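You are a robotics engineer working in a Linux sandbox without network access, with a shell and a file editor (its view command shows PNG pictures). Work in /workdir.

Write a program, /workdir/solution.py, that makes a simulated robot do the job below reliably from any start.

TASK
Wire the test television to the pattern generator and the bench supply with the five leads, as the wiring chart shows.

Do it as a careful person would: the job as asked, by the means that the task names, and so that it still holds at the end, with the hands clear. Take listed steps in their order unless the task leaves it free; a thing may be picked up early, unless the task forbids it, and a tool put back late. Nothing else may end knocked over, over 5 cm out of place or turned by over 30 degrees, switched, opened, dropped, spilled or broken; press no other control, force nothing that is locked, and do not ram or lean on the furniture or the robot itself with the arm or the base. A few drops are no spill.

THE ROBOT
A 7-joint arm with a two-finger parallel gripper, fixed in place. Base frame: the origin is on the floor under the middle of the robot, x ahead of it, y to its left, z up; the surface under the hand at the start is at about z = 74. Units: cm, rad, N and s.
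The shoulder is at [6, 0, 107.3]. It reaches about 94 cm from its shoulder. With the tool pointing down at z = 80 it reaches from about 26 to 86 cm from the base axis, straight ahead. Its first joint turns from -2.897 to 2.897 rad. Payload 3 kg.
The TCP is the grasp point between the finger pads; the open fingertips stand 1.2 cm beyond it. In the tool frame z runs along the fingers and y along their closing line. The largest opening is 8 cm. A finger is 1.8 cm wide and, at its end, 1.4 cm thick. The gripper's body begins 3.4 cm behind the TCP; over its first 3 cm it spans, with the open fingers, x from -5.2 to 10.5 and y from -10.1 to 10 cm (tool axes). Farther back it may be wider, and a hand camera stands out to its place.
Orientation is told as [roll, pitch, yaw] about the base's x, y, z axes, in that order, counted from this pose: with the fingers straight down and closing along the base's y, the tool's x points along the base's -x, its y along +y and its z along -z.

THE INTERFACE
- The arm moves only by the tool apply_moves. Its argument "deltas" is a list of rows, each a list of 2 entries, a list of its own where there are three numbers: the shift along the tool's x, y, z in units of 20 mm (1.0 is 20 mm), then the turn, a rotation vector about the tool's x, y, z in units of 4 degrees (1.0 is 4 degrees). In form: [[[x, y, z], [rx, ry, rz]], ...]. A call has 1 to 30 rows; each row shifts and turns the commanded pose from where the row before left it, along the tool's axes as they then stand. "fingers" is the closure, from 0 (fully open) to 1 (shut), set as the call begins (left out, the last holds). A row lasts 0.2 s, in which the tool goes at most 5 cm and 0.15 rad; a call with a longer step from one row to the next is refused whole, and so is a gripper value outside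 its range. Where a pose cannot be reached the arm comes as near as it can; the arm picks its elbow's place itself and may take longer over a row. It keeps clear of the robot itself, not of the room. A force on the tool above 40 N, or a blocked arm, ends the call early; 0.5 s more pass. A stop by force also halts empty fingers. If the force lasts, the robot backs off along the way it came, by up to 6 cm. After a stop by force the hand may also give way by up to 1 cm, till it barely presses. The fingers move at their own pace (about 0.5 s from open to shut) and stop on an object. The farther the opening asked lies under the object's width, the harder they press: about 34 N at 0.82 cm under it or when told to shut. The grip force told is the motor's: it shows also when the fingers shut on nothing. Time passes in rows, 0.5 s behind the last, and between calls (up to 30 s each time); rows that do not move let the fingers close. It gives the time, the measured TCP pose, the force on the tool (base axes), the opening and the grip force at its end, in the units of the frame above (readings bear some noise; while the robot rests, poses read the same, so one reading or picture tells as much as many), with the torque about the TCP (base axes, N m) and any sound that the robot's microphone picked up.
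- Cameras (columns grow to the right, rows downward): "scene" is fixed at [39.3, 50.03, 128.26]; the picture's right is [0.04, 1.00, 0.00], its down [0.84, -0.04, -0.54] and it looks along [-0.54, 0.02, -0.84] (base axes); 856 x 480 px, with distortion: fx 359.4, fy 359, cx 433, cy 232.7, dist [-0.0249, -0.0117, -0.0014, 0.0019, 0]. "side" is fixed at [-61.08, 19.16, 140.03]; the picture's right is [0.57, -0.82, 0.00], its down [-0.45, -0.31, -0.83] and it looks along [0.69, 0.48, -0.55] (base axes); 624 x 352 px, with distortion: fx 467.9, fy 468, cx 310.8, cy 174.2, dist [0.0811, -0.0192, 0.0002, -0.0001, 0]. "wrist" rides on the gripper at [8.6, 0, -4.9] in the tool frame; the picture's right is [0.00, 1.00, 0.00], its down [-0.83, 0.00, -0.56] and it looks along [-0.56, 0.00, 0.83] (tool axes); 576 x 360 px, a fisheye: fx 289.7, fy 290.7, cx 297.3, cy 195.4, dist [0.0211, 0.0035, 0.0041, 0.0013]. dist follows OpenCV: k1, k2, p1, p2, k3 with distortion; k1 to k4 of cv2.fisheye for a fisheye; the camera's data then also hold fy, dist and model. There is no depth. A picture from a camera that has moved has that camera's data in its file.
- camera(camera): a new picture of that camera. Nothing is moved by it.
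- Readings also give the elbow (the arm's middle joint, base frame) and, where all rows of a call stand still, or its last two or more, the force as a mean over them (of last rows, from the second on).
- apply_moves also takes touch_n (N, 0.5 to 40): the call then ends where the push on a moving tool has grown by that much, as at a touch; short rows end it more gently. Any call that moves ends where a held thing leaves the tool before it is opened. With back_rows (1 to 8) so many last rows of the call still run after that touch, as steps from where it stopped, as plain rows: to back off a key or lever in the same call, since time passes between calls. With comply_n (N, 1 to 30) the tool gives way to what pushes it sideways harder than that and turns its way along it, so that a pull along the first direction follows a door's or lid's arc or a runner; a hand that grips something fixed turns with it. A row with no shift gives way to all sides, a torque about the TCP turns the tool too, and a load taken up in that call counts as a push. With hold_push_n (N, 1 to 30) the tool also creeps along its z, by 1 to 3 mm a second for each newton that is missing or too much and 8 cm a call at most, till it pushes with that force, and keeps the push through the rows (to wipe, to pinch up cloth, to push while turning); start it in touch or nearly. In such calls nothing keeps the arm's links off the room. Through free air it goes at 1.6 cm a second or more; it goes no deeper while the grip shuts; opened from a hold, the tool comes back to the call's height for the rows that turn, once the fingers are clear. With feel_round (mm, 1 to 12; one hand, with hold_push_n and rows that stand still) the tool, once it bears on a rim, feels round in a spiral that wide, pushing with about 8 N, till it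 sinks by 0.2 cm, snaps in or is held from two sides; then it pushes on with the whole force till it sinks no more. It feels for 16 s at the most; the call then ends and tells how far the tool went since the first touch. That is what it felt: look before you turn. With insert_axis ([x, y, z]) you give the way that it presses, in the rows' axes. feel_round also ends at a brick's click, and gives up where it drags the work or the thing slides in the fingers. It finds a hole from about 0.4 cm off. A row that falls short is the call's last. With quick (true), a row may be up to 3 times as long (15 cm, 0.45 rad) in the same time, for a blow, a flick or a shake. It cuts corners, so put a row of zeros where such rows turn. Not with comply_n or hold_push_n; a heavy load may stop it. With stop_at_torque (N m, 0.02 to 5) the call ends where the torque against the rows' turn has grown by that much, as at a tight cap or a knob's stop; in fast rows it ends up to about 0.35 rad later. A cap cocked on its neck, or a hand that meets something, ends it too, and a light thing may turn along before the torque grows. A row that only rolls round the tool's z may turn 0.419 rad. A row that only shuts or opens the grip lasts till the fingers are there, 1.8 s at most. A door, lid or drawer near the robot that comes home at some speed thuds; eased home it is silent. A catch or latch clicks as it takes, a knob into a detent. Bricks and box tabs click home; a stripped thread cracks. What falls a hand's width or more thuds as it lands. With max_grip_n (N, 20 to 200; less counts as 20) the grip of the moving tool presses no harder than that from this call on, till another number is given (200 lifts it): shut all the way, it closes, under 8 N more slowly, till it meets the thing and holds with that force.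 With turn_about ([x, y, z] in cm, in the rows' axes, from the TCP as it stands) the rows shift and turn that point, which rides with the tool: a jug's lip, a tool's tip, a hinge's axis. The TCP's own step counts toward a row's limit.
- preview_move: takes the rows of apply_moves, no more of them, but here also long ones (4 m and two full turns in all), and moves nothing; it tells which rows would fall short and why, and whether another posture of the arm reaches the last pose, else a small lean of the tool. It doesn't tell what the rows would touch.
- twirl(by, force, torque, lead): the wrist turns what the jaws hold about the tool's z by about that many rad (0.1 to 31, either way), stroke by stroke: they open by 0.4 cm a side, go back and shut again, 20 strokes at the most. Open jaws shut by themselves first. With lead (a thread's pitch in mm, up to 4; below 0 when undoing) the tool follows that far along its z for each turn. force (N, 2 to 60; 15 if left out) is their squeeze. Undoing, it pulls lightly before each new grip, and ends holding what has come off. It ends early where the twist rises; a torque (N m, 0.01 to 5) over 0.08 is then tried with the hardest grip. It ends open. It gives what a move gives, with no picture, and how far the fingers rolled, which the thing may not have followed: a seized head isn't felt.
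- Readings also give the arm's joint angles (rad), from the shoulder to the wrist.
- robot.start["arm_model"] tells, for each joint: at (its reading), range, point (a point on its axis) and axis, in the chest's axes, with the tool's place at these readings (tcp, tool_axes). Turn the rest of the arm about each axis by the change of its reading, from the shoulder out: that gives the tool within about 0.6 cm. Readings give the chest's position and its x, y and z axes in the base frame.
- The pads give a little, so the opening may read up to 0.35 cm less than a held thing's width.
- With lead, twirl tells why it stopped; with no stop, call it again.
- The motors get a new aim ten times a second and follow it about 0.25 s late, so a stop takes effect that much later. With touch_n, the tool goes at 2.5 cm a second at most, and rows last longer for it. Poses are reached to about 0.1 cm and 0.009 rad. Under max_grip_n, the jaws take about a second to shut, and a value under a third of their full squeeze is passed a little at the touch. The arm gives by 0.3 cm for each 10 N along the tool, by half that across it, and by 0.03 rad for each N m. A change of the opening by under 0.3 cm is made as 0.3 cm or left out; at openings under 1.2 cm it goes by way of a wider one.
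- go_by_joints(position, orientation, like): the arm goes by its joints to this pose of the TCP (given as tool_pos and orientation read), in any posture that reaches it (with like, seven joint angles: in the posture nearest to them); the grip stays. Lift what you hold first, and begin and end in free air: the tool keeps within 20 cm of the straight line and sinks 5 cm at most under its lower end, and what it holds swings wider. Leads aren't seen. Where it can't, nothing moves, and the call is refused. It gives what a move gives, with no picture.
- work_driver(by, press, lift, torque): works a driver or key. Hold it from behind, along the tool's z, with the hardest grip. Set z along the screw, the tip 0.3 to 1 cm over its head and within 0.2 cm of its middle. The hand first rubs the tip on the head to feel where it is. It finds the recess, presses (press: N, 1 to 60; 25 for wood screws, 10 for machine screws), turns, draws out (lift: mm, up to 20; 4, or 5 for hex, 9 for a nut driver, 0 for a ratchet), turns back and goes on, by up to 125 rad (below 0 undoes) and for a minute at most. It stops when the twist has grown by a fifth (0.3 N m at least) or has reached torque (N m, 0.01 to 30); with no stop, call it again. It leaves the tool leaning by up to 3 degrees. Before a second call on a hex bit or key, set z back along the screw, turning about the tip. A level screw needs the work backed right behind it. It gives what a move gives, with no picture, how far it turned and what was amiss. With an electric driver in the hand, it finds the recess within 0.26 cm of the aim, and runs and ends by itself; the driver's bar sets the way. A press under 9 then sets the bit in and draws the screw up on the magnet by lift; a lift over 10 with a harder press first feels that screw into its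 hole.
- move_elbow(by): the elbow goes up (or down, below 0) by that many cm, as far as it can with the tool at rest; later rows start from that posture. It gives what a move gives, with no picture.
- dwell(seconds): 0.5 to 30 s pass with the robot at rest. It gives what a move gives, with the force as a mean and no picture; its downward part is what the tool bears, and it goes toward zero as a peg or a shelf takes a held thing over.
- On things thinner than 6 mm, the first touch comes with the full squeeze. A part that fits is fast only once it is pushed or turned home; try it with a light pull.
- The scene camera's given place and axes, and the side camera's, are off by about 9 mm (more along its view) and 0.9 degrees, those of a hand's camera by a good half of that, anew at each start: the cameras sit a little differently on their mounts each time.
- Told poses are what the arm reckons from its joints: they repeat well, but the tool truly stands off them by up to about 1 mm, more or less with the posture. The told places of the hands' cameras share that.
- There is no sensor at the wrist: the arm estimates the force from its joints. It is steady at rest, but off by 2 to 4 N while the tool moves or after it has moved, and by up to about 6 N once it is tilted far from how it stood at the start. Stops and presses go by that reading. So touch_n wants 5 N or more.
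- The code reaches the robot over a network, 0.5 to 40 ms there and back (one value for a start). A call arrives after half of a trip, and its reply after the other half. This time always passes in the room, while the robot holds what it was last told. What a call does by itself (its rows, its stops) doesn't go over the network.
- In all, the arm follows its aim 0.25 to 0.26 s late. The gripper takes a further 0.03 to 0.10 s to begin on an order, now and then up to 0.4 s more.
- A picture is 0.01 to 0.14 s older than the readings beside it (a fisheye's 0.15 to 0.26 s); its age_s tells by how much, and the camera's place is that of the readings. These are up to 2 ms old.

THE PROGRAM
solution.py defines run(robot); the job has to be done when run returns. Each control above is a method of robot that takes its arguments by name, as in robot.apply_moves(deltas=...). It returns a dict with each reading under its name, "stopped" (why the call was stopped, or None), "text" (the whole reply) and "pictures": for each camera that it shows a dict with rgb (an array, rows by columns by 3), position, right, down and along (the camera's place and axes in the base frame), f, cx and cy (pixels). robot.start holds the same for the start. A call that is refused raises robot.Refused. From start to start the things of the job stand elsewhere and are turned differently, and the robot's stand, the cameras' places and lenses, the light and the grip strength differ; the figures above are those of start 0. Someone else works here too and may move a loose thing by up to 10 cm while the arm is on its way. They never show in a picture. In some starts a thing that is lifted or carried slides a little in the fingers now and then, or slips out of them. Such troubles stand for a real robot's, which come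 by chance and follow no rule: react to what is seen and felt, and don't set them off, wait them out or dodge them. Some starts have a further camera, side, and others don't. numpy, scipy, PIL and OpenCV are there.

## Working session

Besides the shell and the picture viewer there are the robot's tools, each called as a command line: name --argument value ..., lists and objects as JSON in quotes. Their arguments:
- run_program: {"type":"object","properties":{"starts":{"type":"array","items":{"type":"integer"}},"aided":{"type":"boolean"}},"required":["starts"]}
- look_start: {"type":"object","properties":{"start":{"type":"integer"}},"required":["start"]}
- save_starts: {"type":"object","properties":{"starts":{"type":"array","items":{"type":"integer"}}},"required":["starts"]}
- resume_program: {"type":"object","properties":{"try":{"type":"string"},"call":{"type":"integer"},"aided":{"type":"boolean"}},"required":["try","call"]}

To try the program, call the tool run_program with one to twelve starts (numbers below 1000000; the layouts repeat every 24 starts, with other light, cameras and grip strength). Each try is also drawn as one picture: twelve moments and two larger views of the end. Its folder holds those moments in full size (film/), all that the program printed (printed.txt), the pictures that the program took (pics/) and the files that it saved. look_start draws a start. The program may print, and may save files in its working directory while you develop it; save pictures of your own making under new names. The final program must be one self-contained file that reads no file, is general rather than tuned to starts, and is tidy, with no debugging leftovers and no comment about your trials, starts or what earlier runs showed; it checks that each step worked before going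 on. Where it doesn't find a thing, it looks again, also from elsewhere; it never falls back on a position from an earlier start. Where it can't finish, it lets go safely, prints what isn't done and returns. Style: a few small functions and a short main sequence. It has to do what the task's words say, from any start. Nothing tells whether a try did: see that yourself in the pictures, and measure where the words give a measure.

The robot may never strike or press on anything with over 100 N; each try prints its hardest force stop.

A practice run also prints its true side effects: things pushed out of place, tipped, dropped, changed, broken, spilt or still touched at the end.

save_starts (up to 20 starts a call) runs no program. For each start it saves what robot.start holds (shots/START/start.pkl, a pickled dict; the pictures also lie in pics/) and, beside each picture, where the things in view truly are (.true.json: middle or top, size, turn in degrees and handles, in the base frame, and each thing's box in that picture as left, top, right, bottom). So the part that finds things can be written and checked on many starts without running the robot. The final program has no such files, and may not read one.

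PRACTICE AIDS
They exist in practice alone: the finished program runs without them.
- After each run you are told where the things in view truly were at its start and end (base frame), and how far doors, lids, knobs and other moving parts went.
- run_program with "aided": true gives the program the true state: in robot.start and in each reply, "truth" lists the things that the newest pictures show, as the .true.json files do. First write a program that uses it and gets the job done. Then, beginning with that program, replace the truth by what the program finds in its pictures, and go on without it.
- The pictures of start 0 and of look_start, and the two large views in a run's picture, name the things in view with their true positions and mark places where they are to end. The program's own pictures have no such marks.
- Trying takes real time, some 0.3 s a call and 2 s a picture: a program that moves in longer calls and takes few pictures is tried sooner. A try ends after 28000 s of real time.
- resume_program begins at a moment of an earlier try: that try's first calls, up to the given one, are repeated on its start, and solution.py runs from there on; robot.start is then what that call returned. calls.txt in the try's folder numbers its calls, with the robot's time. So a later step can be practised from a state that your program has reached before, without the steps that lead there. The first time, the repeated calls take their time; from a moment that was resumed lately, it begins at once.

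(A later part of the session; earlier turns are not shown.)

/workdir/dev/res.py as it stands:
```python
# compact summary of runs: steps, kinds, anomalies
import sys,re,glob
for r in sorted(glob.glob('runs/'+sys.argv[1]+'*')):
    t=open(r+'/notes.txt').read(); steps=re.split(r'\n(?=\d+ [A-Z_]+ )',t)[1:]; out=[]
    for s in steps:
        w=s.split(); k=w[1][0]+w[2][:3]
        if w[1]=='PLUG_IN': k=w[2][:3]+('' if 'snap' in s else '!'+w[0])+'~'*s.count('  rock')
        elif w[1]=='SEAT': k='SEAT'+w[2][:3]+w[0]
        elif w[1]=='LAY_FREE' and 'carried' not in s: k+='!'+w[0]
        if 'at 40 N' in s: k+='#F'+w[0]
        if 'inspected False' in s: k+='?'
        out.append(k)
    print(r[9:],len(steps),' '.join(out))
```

run_program --starts '[35,28,36,37,38,40,41,42]'

```text
start 35: the program ran to its end; ended at 677 s after 413 calls; force stops 0; side effects: none; picture: runs/014_start35/film.png
truly, at the start (base frame, cm): blue power lead middle [44.7, 45.0, 74.3]; blue power plug middle [27.0, 63.4, 74.6], turned 44.0 degrees; blue power plug middle [62.5, 26.9, 74.6], turned -136.0 degrees; black digital lead middle [52.2, 52.0, 74.3]; black digital plug middle [34.3, 70.1, 74.6], turned 45.0 degrees; black digital plug middle [70.1, 34.0, 74.6], turned -135.0 degrees; yellow video lead middle [35.5, 40.2, 74.3]; yellow video plug middle [19.7, 59.2, 74.6], turned 27.0 degrees; yellow video plug middle [54.0, 23.3, 74.6], turned -144.0 degrees; white audio lead middle [64.1, 44.0, 74.3]; white audio plug middle [45.1, 61.3, 74.6], turned 48.0 degrees; white audio plug middle [82.8, 26.4, 74.6], turned -135.0 degrees; red audio lead middle [40.7, 33.2, 74.4]; red audio plug middle [28.1, 55.4, 74.6], turned 27.0 degrees; red audio plug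 middle [57.1, 13.7, 74.6], turned -144.0 degrees; white spacer middle [18.8, 65.6, 74.6], turned 135.0 degrees
truly, at the end (base frame, cm): blue power lead middle [44.2, 49.0, 76.1]; blue power plug middle [40.5, 67.9, 78.5], turned -45.0 degrees; blue power plug middle [62.3, 46.1, 78.5], turned -44.0 degrees; black digital lead middle [49.0, 44.2, 76.0]; black digital plug middle [45.8, 62.6, 78.6], turned -45.0 degrees; black digital plug middle [67.4, 40.9, 78.5], turned -46.0 degrees; yellow video lead middle [53.2, 40.9, 76.6]; yellow video plug middle [51.2, 57.6, 78.5], turned -45.0 degrees; yellow video plug middle [70.3, 38.5, 78.5], turned -45.0 degrees; white audio lead middle [58.1, 37.9, 76.0]; white audio plug middle [53.8, 54.9, 78.5], turned 135.0 degrees; white audio plug middle [72.9, 35.8, 78.5], turned 135.0 degrees; red audio lead middle [58.2, 36.1, 76.8]; red audio plug middle [56.4, 52.3, 78.5], turned -45.0 degrees; red audio plug middle [75.5, 33.2, 78.5], turned -45.0 degrees
steps 21

start 28: the program ran to its end; ended at 1124 s after 716 calls; force stops 0; side effects: none; picture: runs/014_start28/film.png
truly, at the start (base frame, cm): blue power lead middle [11.2, 60.4, 74.3]; blue power plug middle [-14.3, 60.4, 74.7], turned 90.0 degrees; blue power plug middle [36.7, 60.8, 74.7], turned -90.0 degrees; black digital lead middle [6.7, 65.5, 74.3]; black digital plug middle [-18.1, 66.6, 74.6], turned 98.0 degrees; black digital plug middle [30.3, 69.2, 74.6], turned -61.0 degrees; yellow video lead middle [4.0, 51.0, 74.3]; yellow video plug middle [-20.9, 55.7, 74.6], turned 88.0 degrees; yellow video plug middle [29.3, 46.6, 74.6], turned -101.0 degrees; white audio lead middle [18.7, 60.2, 74.6]; white audio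 plug middle [-5.0, 63.9, 74.7], turned -126.0 degrees; white audio plug middle [43.3, 64.8, 74.6], turned 97.0 degrees; red audio lead middle [5.9, 54.4, 74.4]; red audio plug middle [-19.4, 51.1, 74.6], turned 94.0 degrees; red audio plug middle [31.2, 56.7, 74.6], turned -84.0 degrees
truly, at the end (base frame, cm): blue power lead middle [2.5, 61.0, 75.0]; blue power plug middle [-14.3, 71.5, 78.4], turned 0.0 degrees; blue power plug middle [19.3, 45.5, 74.7], turned -154.0 degrees; black digital lead middle [8.4, 60.8, 76.1]; black digital plug middle [-6.9, 71.6, 78.5], turned 0.0 degrees; black digital plug middle [23.8, 71.6, 78.5], turned 0.0 degrees; yellow video lead middle [14.7, 60.5, 76.4]; yellow video plug middle [0.5, 71.9, 78.5], turned 0.0 degrees; yellow video plug middle [27.5, 71.9, 78.5], turned 0.0 degrees; white audio lead middle [18.0, 59.9, 76.2]; white audio plug middle [4.2, 71.9, 78.5], turned -180.0 degrees; white audio plug middle [31.2, 71.9, 78.5], turned -180.0 degrees; red audio lead middle [20.1, 60.5, 76.0]; red audio plug middle [7.9, 71.9, 78.5], turned 0.0 degrees; red audio plug middle [34.9, 71.9, 78.5], turned 0.0 degrees
Not done: the blue lead is not plugged into the television.
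steps 36

start 36: the program ran to its end; ended at 517 s after 331 calls; force stops 0; side effects: none; picture: runs/014_start36/film.png
truly, at the start (base frame, cm): blue power lead middle [58.6, -4.7, 74.3]; blue power plug middle [56.0, 20.6, 74.6], turned 6.0 degrees; blue power plug middle [61.5, -30.0, 74.6], turned -174.0 degrees; black digital lead middle [67.7, -2.7, 74.3]; black digital plug middle [66.9, 22.7, 74.6], turned 2.0 degrees; black digital plug middle [68.5, -28.2, 74.6], turned -178.0 degrees; yellow video lead middle [50.5, -1.2, 74.3]; yellow video plug middle [49.5, 24.3, 74.6], turned 14.0 degrees; yellow video plug middle [51.6, -26.7, 74.6], turned -169.0 degrees; white audio lead middle [65.6, -16.7, 74.3]; white audio plug middle [64.0, 8.9, 74.6], turned 4.0 degrees; white audio plug middle [67.4, -42.4, 74.6], turned -176.0 degrees; red audio lead middle [49.8, -3.6, 74.4]; red audio plug middle [46.1, 21.3, 74.6], turned -2.0 degrees; red audio plug middle [55.7, -28.4, 74.6], turned -170.0 degrees
truly, at the end (base frame, cm): blue power lead middle [61.3, -2.0, 75.9]; blue power plug middle [71.7, 14.3, 78.5], turned -90.0 degrees; blue power plug middle [71.7, -16.4, 78.5], turned -90.0 degrees; black digital lead middle [62.8, -6.2, 75.9]; black digital plug middle [71.6, 6.9, 78.5], turned -90.0 degrees; black digital plug middle [71.6, -23.8, 78.6], turned -90.0 degrees; yellow video lead middle [59.9, -13.6, 76.2]; yellow video plug middle [71.9, -0.5, 78.5], turned -90.0 degrees; yellow video plug middle [71.9, -27.5, 78.5], turned -90.0 degrees; white audio lead middle [60.5, -17.8, 76.0]; white audio plug middle [71.9, -4.2, 78.5], turned 90.0 degrees; white audio plug middle [71.9, -31.2, 78.5], turned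 90.0 degrees; red audio lead middle [60.0, -20.8, 76.2]; red audio plug middle [71.9, -7.9, 78.5], turned -90.0 degrees; red audio plug middle [71.9, -34.9, 78.5], turned -90.0 degrees
steps 16

start 37: the program ran to its end; ended at 756 s after 461 calls; force stops 0; side effects: none; picture: runs/014_start37/film.png
truly, at the start (base frame, cm): blue power lead middle [50.3, 41.7, 74.3]; blue power plug middle [31.9, 59.4, 74.6], turned 46.0 degrees; blue power plug middle [68.7, 24.2, 74.6], turned -134.0 degrees; black digital lead middle [52.9, 47.0, 74.3]; black digital plug middle [33.7, 63.7, 74.6], turned 49.0 degrees; black digital plug middle [72.1, 30.3, 74.6], turned -131.0 degrees; yellow video lead middle [37.3, 39.9, 74.3]; yellow video plug middle [17.4, 56.2, 74.6], turned 51.0 degrees; yellow video plug middle [57.0, 23.5, 74.6], turned -131.0 degrees; white audio lead middle [63.1, 45.0, 74.3]; white audio plug middle [44.5, 62.7, 74.6], turned 47.0 degrees; white audio plug middle [81.9, 27.4, 74.6], turned -133.0 degrees; red audio lead middle [45.4, 37.5, 74.3]; red audio plug middle [28.0, 56.4, 74.6], turned 43.0 degrees; red audio plug middle [63.0, 18.7, 74.6], turned -138.0 degrees
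truly, at the end (base frame, cm): blue power lead middle [46.2, 48.3, 76.4]; blue power plug middle [40.5, 67.9, 78.5], turned -45.0 degrees; blue power plug middle [62.3, 46.2, 78.5], turned -45.0 degrees; black digital lead middle [49.4, 44.0, 75.8]; black digital plug middle [45.8, 62.6, 78.5], turned -45.0 degrees; black digital plug middle [67.5, 40.9, 78.5], turned -45.0 degrees; yellow video lead middle [51.2, 42.2, 76.2]; yellow video plug middle [51.2, 57.6, 78.5], turned -45.0 degrees; yellow video plug middle [70.3, 38.5, 78.5], turned -45.0 degrees; white audio lead middle [54.8, 37.6, 75.9]; white audio plug middle [53.8, 54.9, 78.5], turned -45.0 degrees; white audio plug middle [72.9, 35.8, 78.5], turned -45.0 degrees; red audio lead middle [57.3, 34.9, 76.0]; red audio plug middle [56.4, 52.3, 78.5], turned -45.0 degrees; red audio plug middle [75.5, 33.2, 78.5], turned -45.0 degrees
steps 25

start 38: the program ran to its end; ended at 624 s after 384 calls; force stops 0; side effects: none; picture: runs/014_start38/film.png
truly, at the start (base frame, cm): blue power lead middle [60.5, -7.4, 74.3]; blue power plug middle [59.5, 18.1, 74.6], turned 3.0 degrees; blue power plug middle [61.8, -32.8, 74.6], turned -177.0 degrees; black digital lead middle [67.5, -8.8, 74.3]; black digital plug middle [66.7, 16.6, 74.6], turned 2.0 degrees; black digital plug middle [68.3, -34.3, 74.6], turned -178.0 degrees; yellow video lead middle [52.0, -3.7, 74.3]; yellow video plug middle [50.1, 21.9, 74.6], turned 4.0 degrees; yellow video plug middle [53.8, -29.3, 74.6], turned -176.0 degrees; white audio lead middle [64.2, -18.2, 74.3]; white audio plug middle [64.3, 7.5, 74.6], turned 0.0 degrees; white audio plug middle [64.3, -43.9, 74.6], turned -180.0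 degrees; red audio lead middle [51.1, -13.0, 74.3]; red audio plug middle [48.8, 12.6, 74.6], turned 5.0 degrees; red audio plug middle [53.7, -38.5, 74.6], turned -175.0 degrees
truly, at the end (base frame, cm): blue power lead middle [62.1, -8.5, 76.0]; blue power plug middle [71.7, 9.4, 78.5], turned -89.0 degrees; blue power plug middle [71.7, -21.4, 78.5], turned -90.0 degrees; black digital lead middle [61.1, -12.3, 76.4]; black digital plug middle [71.6, 2.0, 78.5], turned -90.0 degrees; black digital plug middle [71.6, -28.8, 78.5], turned -90.0 degrees; yellow video lead middle [61.1, -16.4, 76.2]; yellow video plug middle [71.9, -5.5, 78.5], turned -90.0 degrees; yellow video plug middle [71.9, -32.5, 78.5], turned -90.0 degrees; white audio lead middle [62.5, -20.9, 76.4]; white audio plug middle [71.9, -9.2, 78.5], turned 90.0 degrees; white audio plug middle [71.9, -36.2, 78.5], turned 92.0 degrees; red audio lead middle [60.8, -24.3, 76.1]; red audio plug middle [71.9, -12.9, 78.5], turned -90.0 degrees; red audio plug middle [71.9, -39.9, 78.5], turned -90.0 degrees
steps 19

start 40: the program ran to its end; ended at 671 s after 385 calls; force stops 2, the hardest at 40 N; side effects: none; picture: runs/014_start40/film.png
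truly, at the start (base frame, cm): blue power lead middle [59.9, -8.6, 74.3]; blue power plug middle [59.7, 16.9, 74.6], turned 1.0 degrees; blue power plug middle [60.4, -34.0, 74.6], turned -179.0 degrees; black digital lead middle [66.5, -5.0, 74.3]; black digital plug middle [66.2, 20.5, 74.6], turned 1.0 degrees; black digital plug middle [66.9, -30.4, 74.6], turned -179.0 degrees; yellow video lead middle [48.3, -5.9, 74.3]; yellow video plug middle [47.4, 19.8, 74.6], turned 2.0 degrees; yellow video plug middle [49.2, -31.5, 74.6], turned -178.0 degrees; white audio lead middle [70.4, -20.9, 74.3]; white audio plug middle [70.0, 4.8, 74.6], turned 1.0 degrees; white audio plug middle [71.1, -46.6, 74.6], turned -179.0 degrees; red audio lead middle [54.7, -11.9, 74.3]; red audio plug middle [54.0, 13.8, 74.6], turned 2.0 degrees; red audio plug middle [55.6, -37.6, 74.6], turned -178.0 degrees; white spacer middle [54.7, 28.1, 74.6], turned 90.0 degrees
truly, at the end (base frame, cm): blue power lead middle [61.0, -2.0, 76.0]; blue power plug middle [71.7, 14.3, 78.5], turned -90.0 degrees; blue power plug middle [71.7, -16.4, 78.5], turned -90.0 degrees; black digital lead middle [60.9, -9.7, 76.2]; black digital plug middle [71.6, 6.9, 78.5], turned -90.0 degrees; black digital plug middle [71.6, -23.8, 78.5], turned -89.0 degrees; yellow video lead middle [60.2, -13.4, 75.9]; yellow video plug middle [71.9, -0.5, 78.5], turned -90.0 degrees; yellow video plug middle [71.9, -27.5, 78.5], turned -90.0 degrees; white audio lead middle [62.7, -15.0, 76.0]; white audio plug middle [71.9, -4.2, 78.5], turned 90.0 degrees; white audio plug middle [71.9, -31.2, 78.5], turned 90.0 degrees; red audio lead middle [60.1, -21.0, 76.1]; red audio plug middle [71.9, -7.9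, 78.5], turned -90.0 degrees; red audio plug middle [71.9, -34.9, 78.5], turned -90.0 degrees
steps 19

start 41: the program ran to its end; ended at 756 s after 428 calls; force stops 0; side effects: none; picture: runs/014_start41/film.png
truly, at the start (base frame, cm): blue power lead middle [60.6, -8.0, 74.3]; blue power plug middle [60.3, 17.5, 74.6], turned 1.0 degrees; blue power plug middle [61.1, -33.4, 74.6], turned -179.0 degrees; black digital lead middle [68.3, -14.1, 74.3]; black digital plug middle [69.0, 11.3, 74.6], turned -1.0 degrees; black digital plug middle [67.6, -39.6, 74.6], turned 178.0 degrees; yellow video lead middle [50.9, -13.7, 74.3]; yellow video plug middle [52.8, 11.9, 74.6], turned -4.0 degrees; yellow video plug middle [49.0, -39.3, 74.6], turned 176.0 degrees; white audio lead middle [70.1, -24.7, 74.3]; white audio plug middle [69.9, 1.0, 74.6], turned 2.0 degrees; white audio plug middle [70.5, -50.4, 74.6], turned -179.0 degrees; red audio lead middle [56.1, -18.1, 74.3]; red audio plug middle [57.3, 7.6, 74.6], turned -2.0 degrees; red audio plug middle [55.2, -43.8, 74.6], turned 178.0 degrees
truly, at the end (base frame, cm): blue power lead middle [61.1, -6.6, 75.9]; blue power plug middle [71.7, 9.4, 78.5], turned -90.0 degrees; blue power plug middle [71.7, -21.4, 78.5], turned -90.0 degrees; black digital lead middle [62.2, -12.8, 75.9]; black digital plug middle [71.6, 1.9, 78.6], turned -90.0 degrees; black digital plug middle [71.6, -28.8, 78.5], turned -90.0 degrees; yellow video lead middle [60.2, -18.5, 75.7]; yellow video plug middle [71.9, -5.5, 78.5], turned -90.0 degrees; yellow video plug middle [71.9, -32.5, 78.5], turned -90.0 degrees; white audio lead middle [62.4, -19.9, 75.9]; white audio plug middle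 [71.9, -9.2, 78.5], turned 89.0 degrees; white audio plug middle [71.9, -36.2, 78.5], turned -88.0 degrees; red audio lead middle [60.3, -25.7, 76.1]; red audio plug middle [71.9, -12.9, 78.5], turned -90.0 degrees; red audio plug middle [71.9, -39.9, 78.5], turned -90.0 degrees
steps 22

start 42: the program ran to its end; ended at 806 s after 487 calls; force stops 0; side effects: none; picture: runs/014_start42/film.png
truly, at the start (base frame, cm): blue power lead middle [61.1, -16.0, 74.3]; blue power plug middle [61.8, 9.4, 74.6], turned -1.0 degrees; blue power plug middle [60.6, -41.5, 74.6], turned 179.0 degrees; black digital lead middle [67.0, -12.9, 74.3]; black digital plug middle [66.8, 12.6, 74.6], turned 1.0 degrees; black digital plug middle [67.3, -38.3, 74.6], turned -179.0 degrees; yellow video lead middle [51.1, -15.6, 74.3]; yellow video plug middle [50.9, 9.9, 74.7], turned 0.0 degrees; yellow video plug middle [48.8, -40.6, 74.7], turned -173.0 degrees; white audio lead middle [64.2, -23.2, 74.3]; white audio plug middle [64.3, 2.5, 74.6], turned 0.0 degrees; white audio plug middle [64.3, -48.9, 74.6], turned -180.0 degrees; red audio lead middle [50.2, -20.1, 74.4]; red audio plug middle [42.4, 4.2, 74.6], turned 15.0 degrees; red audio plug middle [56.2, -44.9, 74.6], turned -171.0 degrees
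truly, at the end (base frame, cm): blue power lead middle [62.8, -14.2, 76.0]; blue power plug middle [71.7, 4.4, 78.5], turned -90.0 degrees; blue power plug middle [71.7, -26.4, 78.5], turned -89.0 degrees; black digital lead middle [60.8, -18.2, 76.0]; black digital plug middle [71.6, -3.1, 78.6], turned -90.0 degrees; black digital plug middle [71.7, -33.8, 78.5], turned -91.0 degrees; yellow video lead middle [60.2, -23.5, 76.3]; yellow video plug middle [71.9, -10.5, 78.5], turned -90.0 degrees; yellow video plug middle [71.9, -37.5, 78.5], turned -90.0 degrees; white audio lead middle [60.4, -26.0, 76.3]; white audio plug middle [71.9, -14.2, 78.5], turned 90.0 degrees; white audio plug middle [71.9, -41.2, 78.5], turned 90.0 degrees; red audio lead middle [60.4, -30.4, 76.1]; red audio plug middle [71.9, -17.9, 78.5], turned -90.0 degrees; red audio plug middle [71.9, -44.9, 78.5], turned -90.0 degrees
steps 25
```

```bash
cd /workdir; python dev/res.py 014; grep -h elbow runs/014*/notes.txt | head -5 | cut -c1-200
```

```text
start28 36 Rbla Rbla red whi yel Rbla blu Rbla Lwhi bla Lblu Lwhi Lblu Lbla Lred Lyel Lyel Lwhi Lbla Lred Lyel yel Lblu red Lbla whi bla Lblu Lblu Lblu Lblu Lblu Lblu Lblu Lblu Lblu
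start35 21 Rbla Rbla Rbla Rbla Lblu Lbla Lred Rwhi Rwhi blu yel red bla whi Lwhi whi yel Lred red bla blu
start36 16 Rbla Rwhi Rwhi Lblu Rbla blu red whi blu yel bla Lred bla whi red yel
start37 25 Lblu Rbla Rbla Lred Rbla Lyel Lred Rwhi Rwhi Rwhi Rwhi Lred Lred Lwhi red yel blu bla whi red Lblu whi yel bla blu
start38 19 Rwhi Rbla Lblu Rbla Lred Lbla Lwhi Lblu Rbla blu whi yel red blu bla yel bla whi red
start40 19 Rbla Rbla Rwhi Rwhi blu yel~~#F23 Rbla bla yel whi Lred Lblu Lbla Lwhi whi red red blu bla
start41 22 Rbla Rbla Rwhi Lwhi Lyel Lred Rwhi yel Lwhi Lred red bla Lblu whi Lwhi blu whi yel red Lblu bla~ blu
start42 25 Rwhi Rbla Lwhi Lyel Lblu Rbla red yel Rbla bla blu whi yel red Lbla Lbla Lbla whi!65 Lbla whi!71 Lwhi!74 Lblu whi blu bla
  elbow [1.515, 0.642, -0.443, 1.136, 0.096, 1.756, -0.464] None [-0.    0.2  -0.07  0.   -0.    0.  ]
  elbow [1.506, 0.637, -0.426, 1.14, 0.086, 1.759, -0.456] None [-0.07  0.07 -0.04  0.    0.   -0.  ]
  elbow [1.253, 0.347, 0.548, 1.593, -0.093, 1.62, 0.25] None [ 0.15 -0.03 -0.07  0.   -0.    0.  ]
  elbow [1.443, 0.485, 0.508, 1.395, -0.093, 1.677, 0.38] None [-0.04  0.03  0.    0.    0.    0.  ]
  elbow [1.18, 0.372, 0.644, 1.583, -0.126, 1.634, 0.279] None [ 0.06 -0.01 -0.02 -0.    0.    0.  ]
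```

```bash
cd /workdir && wc -l dev/*.py && cat dev/build.sh
```

```text
    38 dev/base.py
    27 dev/cam.py
    10 dev/ch.py
   312 dev/core.py
   282 dev/core_old.py
    21 dev/dbg.py
    16 dev/e1.py
    29 dev/e2.py
    19 dev/e3.py
    37 dev/e4.py
    25 dev/e4lib.py
    41 dev/e5.py
    17 dev/e6.py
    24 dev/ev.py
    11 dev/ins.py
   257 dev/job.py
   353 dev/job_009.py
    32 dev/lib.py
    16 dev/mont.py
    10 dev/ov.py
     9 dev/pitch.py
   234 dev/plan.py
    10 dev/pre.py
    13 dev/res.py
   168 dev/see.py
    18 dev/t1.py
    10 dev/t10.py
     8 dev/t11.py
    19 dev/t2.py
     5 dev/t3.py
    55 dev/t4.py
    21 dev/t5.py
    15 dev/t6.py
    25 dev/t7.py
    25 dev/t8.py
    16 dev/t9.py
  2228 total
cd /workdir; cat dev/core.py dev/see.py dev/plan.py dev/job.py dev/dbg.py $1 > solution.py; python -c "import ast;ast.parse(open('solution.py').read())"
```

```bash
cd /workdir && cat dev/core.py
```

```text
from collections import namedtuple

import numpy as np
import cv2
from scipy import ndimage
from scipy.optimize import least_squares
from scipy.spatial.transform import Rotation

TABLE = 74.0
UP = np.array([0.0, 0.0, 1.0])
TOOL_DOWN = np.diag([-1.0, 1.0, -1.0])
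PITCH = 3.7
RING = 0.95
SOCKET_Z = TABLE + 4.5
STILL = [[0, 0, 0], [0, 0, 0]]
FACING = -1j
SHOULDER = np.array([6.0, 0.0, 107.3])


def turn(rotvec):
    return Rotation.from_rotvec(rotvec).as_matrix()


def heading(yaw):
    return np.array([np.cos(yaw), np.sin(yaw), 0.0])


def unit(z):
    return z / abs(z)


def wrap(angle):
    return (angle + np.pi) % (2 * np.pi) - np.pi


def tool_axes(pose):
    return Rotation.from_euler("xyz", pose[3:]).as_matrix() @ TOOL_DOWN


def make_pose(pos, roll, pitch, yaw):
    """Six numbers, with the yaw counted the way the wrist can turn there."""
    middle = np.arctan2(pos[1], pos[0]) + np.pi / 4
    return np.r_[pos, roll, pitch, middle + wrap(yaw - middle)]


class View:
    """A picture of the hand camera with its place corrected by the mount error."""

    def __init__(self, picture, mount, balance=None):
        self.picture = picture
        self.K = np.array([[picture["f"], 0, picture["cx"]], [0, picture["fy"], picture["cy"]], [0, 0, 1.0]])
        self.dist = np.array(picture["dist"], float)
        self.log = np.log(picture["rgb"].astype(np.float32) + 8)
        if balance is None:
            blueness = self.log[..., 2] - self.log[..., 0]
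            mat = np.median(self.log[blueness > np.percentile(blueness, 70)], axis=0)
            balance = mat - mat.mean() - np.float32([-0.24, 0.04, 0.20])
        self.balance = balance
        self.log -= balance
        self.mounted(mount)

    def mounted(self, mount):
        told = np.array([self.picture[k] for k in ("right", "down", "along")], float)
        self.eye = self.picture["position"] + mount[:3] @ told
        self.axes = turn(mount[3:]) @ told
        return self

    def project(self, points):
        c = (np.asarray(points, float) - self.eye) @ self.axes.T
        r = np.hypot(c[..., 0], c[..., 1]) + 1e-9
        angle = np.arctan2(r, c[..., 2])
        scale = angle * np.polyval([*self.dist[::-1], 1], angle ** 2) / r
        return c[..., :2] * scale[..., None] * self.K.diagonal()[:2] + self.K[:2, 2]

    def rays(self, pixels):
        flat = cv2.fisheye.undistortPoints(np.reshape(pixels, (-1, 1, 2)).astype(float), self.K, self.dist)[:, 0]
        rays = np.c_[flat, np.ones(len(flat))] @ self.axes
        return rays / np.linalg.norm(rays, axis=1, keepdims=True)

    def sees(self, points, margin=3):
        uv = self.project(points)
        return np.all((uv > margin) & (uv < np.array(self.log.shape[1::-1]) - 1 - margin), axis=-1)

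    def sample(self, points, image=None):
        """Log colours at a two-dimensional array of points in space."""
        uv = self.project(points).astype(np.float32)
        return cv2.remap(self.log if image is None else image, uv, None, cv2.INTER_LINEAR, borderMode=cv2.BORDER_REPLICATE)


def grid(centre, across, down, width, height, step):
    a, b = np.meshgrid(np.arange(-width / 2, width / 2 + 1e-6, step), np.arange(-height / 2, height / 2 + 1e-6, step))
    return np.asarray(centre, float) + a[..., None] * across + b[..., None] * down


def blur(image, sigma):
    return cv2.GaussianBlur(image, (0, 0), sigma)


def peaks(score, size, least):
    return np.argwhere((score == ndimage.maximum_filter(score, size)) & (score > least))


class Arm:
    """Moves to poses in the base frame and keeps track of the commanded pose."""

    def __init__(self, robot):
        self.robot = robot
        self.mount = np.zeros(6)
        self.balance = None
        self.heard = ""
        self.read(robot.start)
        self.aim = self.pose

    def read(self, reply):
        self.reply = reply
        self.pose = make_pose(reply["tool_pos"], *reply["orientation"])
        self.gap = reply["finger_gap"]
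        self.heard += " ".join(line for line in reply["text"].splitlines() if line.startswith("heard"))

    def move(self, pose=None, step=3.0, rest=0, **options):
        """Goes straight to a pose; returns False if it did not get there."""
        pose = self.aim if pose is None else pose
        way = pose - self.aim
        path = np.linspace(self.aim, pose, int(max(np.linalg.norm(way[:3]) / step, np.linalg.norm(way[3:]) / 0.11)) + 2)
        rows = [[((b - a)[:3] @ tool_axes(a) / 2).tolist(),
                 (np.degrees(Rotation.from_matrix(tool_axes(a).T @ tool_axes(b)).as_rotvec()) / 4).tolist()]
                for a, b in zip(path, path[1:])] + [STILL] * rest
        for first in range(0, len(rows), 30):
            self.read(self.robot.apply_moves(deltas=rows[first:first + 30], **options))
            if self.reply["stopped"]:
                break
        miss = self.pose - pose
        arrived = not self.reply["stopped"] and np.linalg.norm(miss[:3]) < 0.35 and np.linalg.norm(miss[3:]) < 0.03
        self.aim = pose if arrived else self.pose
        return arrived

    def shift(self, by, **options):
        return self.move(self.aim + np.r_[by, 0, 0, 0], **options)

    def straighten_elbow(self):
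        if abs(self.reply["joint angles"][2]) > 0.6:
            self.read(self.robot.move_elbow(by=10))
            note("  elbow", self.reply["joint angles"], self.reply["stopped"], self.pose - self.aim)

    def look(self):
        view = View(self.robot.camera(camera="wrist")["pictures"]["wrist"], self.mount, self.balance)
        view.fingertips = view.project(self.pose[:3] + tool_axes(self.pose) @ [1.1, 0, 1.3])[1]
        return view


def cord_heading(view):
    """Direction across the red and yellow cords, away from the robot, or None if none is in view."""
    points = grid([0, 0, TABLE + 0.3], heading(0), heading(np.pi / 2), 160, 160, 0.3)
    log = blur(view.sample(points), 0.7)
    warm = log[..., 0] - log[..., 2]
    ground = ndimage.median_filter(warm, 11)
    labels, count = ndimage.label((warm > 0) & (ground < -0.2) & view.sees(points)
                                  & (np.linalg.norm(points[..., :2], axis=-1) < 80), np.ones((3, 3)))
    cords = [p for p in (points[labels == k + 1][:, :2] for k in range(count)) if np.ptp(p, axis=0).max() > 6]
    if not cords:
        return None
    across = np.linalg.eigh(sum(np.cov(p.T) * len(p) for p in cords))[1][:, 0]
    across *= np.sign(across @ np.vstack(cords).mean(0))
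    return np.arctan2(across[1], across[0])


def find_triples(view, yaw):
    """The white rings that stand between a yellow and a red one: generator first, then television."""
    ahead, left = heading(yaw), heading(yaw + np.pi / 2)
    points = grid(75 * ahead - 10 * left + SOCKET_Z * UP, left, ahead, 110, 50, 0.2)
    r, g, b = np.moveaxis(view.sample(points), -1, 0)
    yellow, red, white = [(blur(m, 2.5) - blur(m, 8)) * view.sees(points) for m in (g - b, r - g, np.minimum(r, b))]
    triples = []
    for y in peaks(yellow, 9, 0.12):
        for q in peaks(red, 9, 0.12):
            span = points[tuple(y)] - points[tuple(q)]
            line = ndimage.map_coordinates(white, np.linspace(y, q, 5).T, order=1)
            score = min(yellow[tuple(y)], red[tuple(q)], line[2] - max(line[1], line[3]))
            if abs(np.linalg.norm(span) - 2 * PITCH) < 0.9 and span @ left > 1.6 * PITCH and score > 0.12:
                triples.append((score, points[tuple(q)] + span / 2, span / np.linalg.norm(span)))
    pairs = [(a[0] + b[0], a[1], b[1]) for a in triples for b in triples
             if 18 < (a[1] - b[1]) @ a[2] < 45 and all(np.linalg.norm(np.cross(a[1] - b[1], t[2])) < 4 for t in (a, b))]
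    return max(pairs, key=lambda p: p[0])[1:] if pairs else None


def measure_ring(view, centre, left, reach):
    """Pixel of the middle of the socket ring within reach of centre, or None."""
    step = 0.05
    points = grid(centre, -left, -UP, 2 * reach + 3, 2 * reach + 3, step)
    patch = blur(view.sample(points), 1.5)
    a, b = np.meshgrid(*[np.arange(-23, 24) * step] * 2)
    r = np.hypot(a, b) + 1e-9
    band = np.exp(-0.5 * ((r - RING) / 0.06) ** 2)
    drop = sum(cv2.filter2D(np.gradient(patch, step, axis=axis), -1, -band / band.sum() * c / r) for axis, c in ((1, a), (0, b)))
    drop = np.maximum(drop, 0)
    score = np.linalg.norm(drop, axis=-1) * (np.linalg.norm(points - centre, axis=-1) < reach)
    best = np.unravel_index(score.argmax(), score.shape)
    angles, radii = np.linspace(0, 2 * np.pi, 48, endpoint=False), np.arange(0.7, 1.3, 0.01)
    rim = np.outer(np.cos(angles), left) + np.outer(np.sin(angles), UP)
    spokes = points[best] + radii[:, None] * rim[:, None]
    if score[best] < 0.6 or not view.sees(spokes).all():
        return None
    slope = ndimage.gaussian_filter1d(np.exp(view.sample(spokes)) @ drop[best], 4, axis=1, order=1)
    edge = rim * radii[slope.argmin(1), None]
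    fit = least_squares(lambda x: np.linalg.norm(edge - x[0] * left - x[1] * UP, axis=1) - x[2], [0, 0, RING],
                        loss="cauchy", f_scale=0.03)
    if np.mean(np.abs(fit.fun) < 0.06) < 0.8:
        return None
    return view.project(points[best] + fit.x[0] * left + fit.x[1] * UP)


RINGS = {"supply": (0, 1), "generator": (2, 1, 0, -1), "television": (4, 1, 0, -1, -2)}


class Bench:
    """The row of panels. A place is a complex number: cm to the left along them, plus 1j per cm in front of them."""

    def __init__(self, origins, yaw):
        self.origins, self.yaw = origins, yaw
        self.ahead, self.left = heading(yaw), heading(yaw + np.pi / 2)
        self.origin = origins["generator"] * [1, 1, 0] + TABLE * UP
        self.wall = self.mouth(("television", 0)).real - 22

    def socket(self, box, number):
        return self.origins[box] + number * PITCH * self.left

    def mouth(self, socket):
        return self.place(self.socket(*socket))

    def spot(self, place, height):
        return (self.origin + np.multiply.outer(np.real(place), self.left)
                - np.multiply.outer(np.imag(place), self.ahead) + np.multiply.outer(height, UP))

    def place(self, point):
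        return (point - self.origin) @ (self.left - 1j * self.ahead)

    def pose(self, place, height, way=FACING, tilt=0.0, roll=0.0):
        """The hand pointing along way, with the fingertips swung forward by tilt."""
        return make_pose(self.spot(place, height), roll, -tilt, self.yaw + np.angle(way / FACING))


def calibrate(views, bench):
    """Fits the places of the boxes and the camera's mount error to the rings seen in several views."""
    def unpack(x):
        for view in views:
            view.mounted(x[:6])
        return Bench(dict(zip(RINGS, x[7:].reshape(3, 3))), x[6])

    def misfit(x):
        fitted = unpack(x)
        pixels = [view.project(fitted.socket(*ring)) - pixel for view, ring, pixel in seen]
        return np.r_[np.ravel(pixels), (x - first) * weights]

    x = first = np.r_[np.zeros(6), bench.yaw, np.ravel([bench.origins[box] for box in RINGS])]
    weights = np.r_[[0.5] * 3, [30] * 3, [0.1] * 10]
    for reach in (1.6, 0.6):
        bench, seen = unpack(x), []
        for view in views:
            for ring in [(box, number) for box in RINGS for number in RINGS[box]]:
                ray = bench.socket(*ring) - view.eye
                if np.linalg.norm(ray) < min(30, 2 * ray @ bench.ahead) and view.sees(bench.socket(*ring)):
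                    pixel = measure_ring(view, bench.socket(*ring), bench.left, reach)
                    if pixel is not None:
                        seen.append((view, ring, pixel))
        if any(len({id(view) for view, ring, _ in seen if ring[0] == box}) < 2 for box in RINGS):
            return None
        fit = least_squares(misfit, x, loss="soft_l1", f_scale=0.5)
        x = fit.x
    error = np.median(np.abs(fit.fun[:2 * len(seen)]))
    note("calib", len(seen), round(error, 2), x[:3], np.degrees(x[3:7]))
    return (unpack(x), x[:6]) if error < 0.8 else None


def find_bench(arm):
    """Looks round from a safe height till the generator and the television are in view."""
    bearing = np.arctan2(arm.pose[1], arm.pose[0])
    first = cord_heading(View(arm.robot.start["pictures"]["wrist"], arm.mount))
    for offset in (0.0, 0.3, -0.3, 0.8, -0.8, 1.3, -1.3, 1.9, -1.9):
        yaw = (bearing if first is None else first) + offset
        arm.move(make_pose(46 * heading(yaw - 0.2) + (TABLE + 30) * UP, 0, -0.25, yaw), rest=1, fingers=0.0)
        view = arm.look()
        found = find_triples(view, yaw)
        if found:
            arm.balance = view.balance
            generator, television = found
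            left = (generator - television) / np.linalg.norm(generator - television)
            origins = {"supply": generator + 5 * PITCH * left, "generator": generator, "television": television}
            return Bench(origins, np.arctan2(-left[0], left[1]))
    return None


SURVEY = [(17, 6, 14, 0, 25, 0), (12, 8, 15, 35, 5, 0), (4, 6, 14, 0, 25, 20), (0, 6, 13, -35, 20, 0),
          (-10, 8, 16, 0, 10, -20), (-20, 6, 13, 30, 25, 0), (-24, 5, 12, 0, 25, 0), (-29, 7, 14, -35, 5, 0)]


def survey(arm):
    for attempt in range(3):
        bench = find_bench(arm)
        if bench is None:
            return None
        views = []
        arm.move(bench.pose(15 + 12j, 22, tilt=0.25))
        for s, d, h, *angles in SURVEY:
            yaw, tilt, roll = np.radians(angles)
            arm.move(bench.pose(complex(s, d + attempt), h + attempt, FACING * np.exp(1j * yaw), tilt, roll), rest=1)
            views.append(arm.look())
        arm.shift(8 * UP - 8 * bench.ahead)
        result = calibrate(views, bench)
        if result:
            bench, arm.mount = result
            return bench
    return None
```

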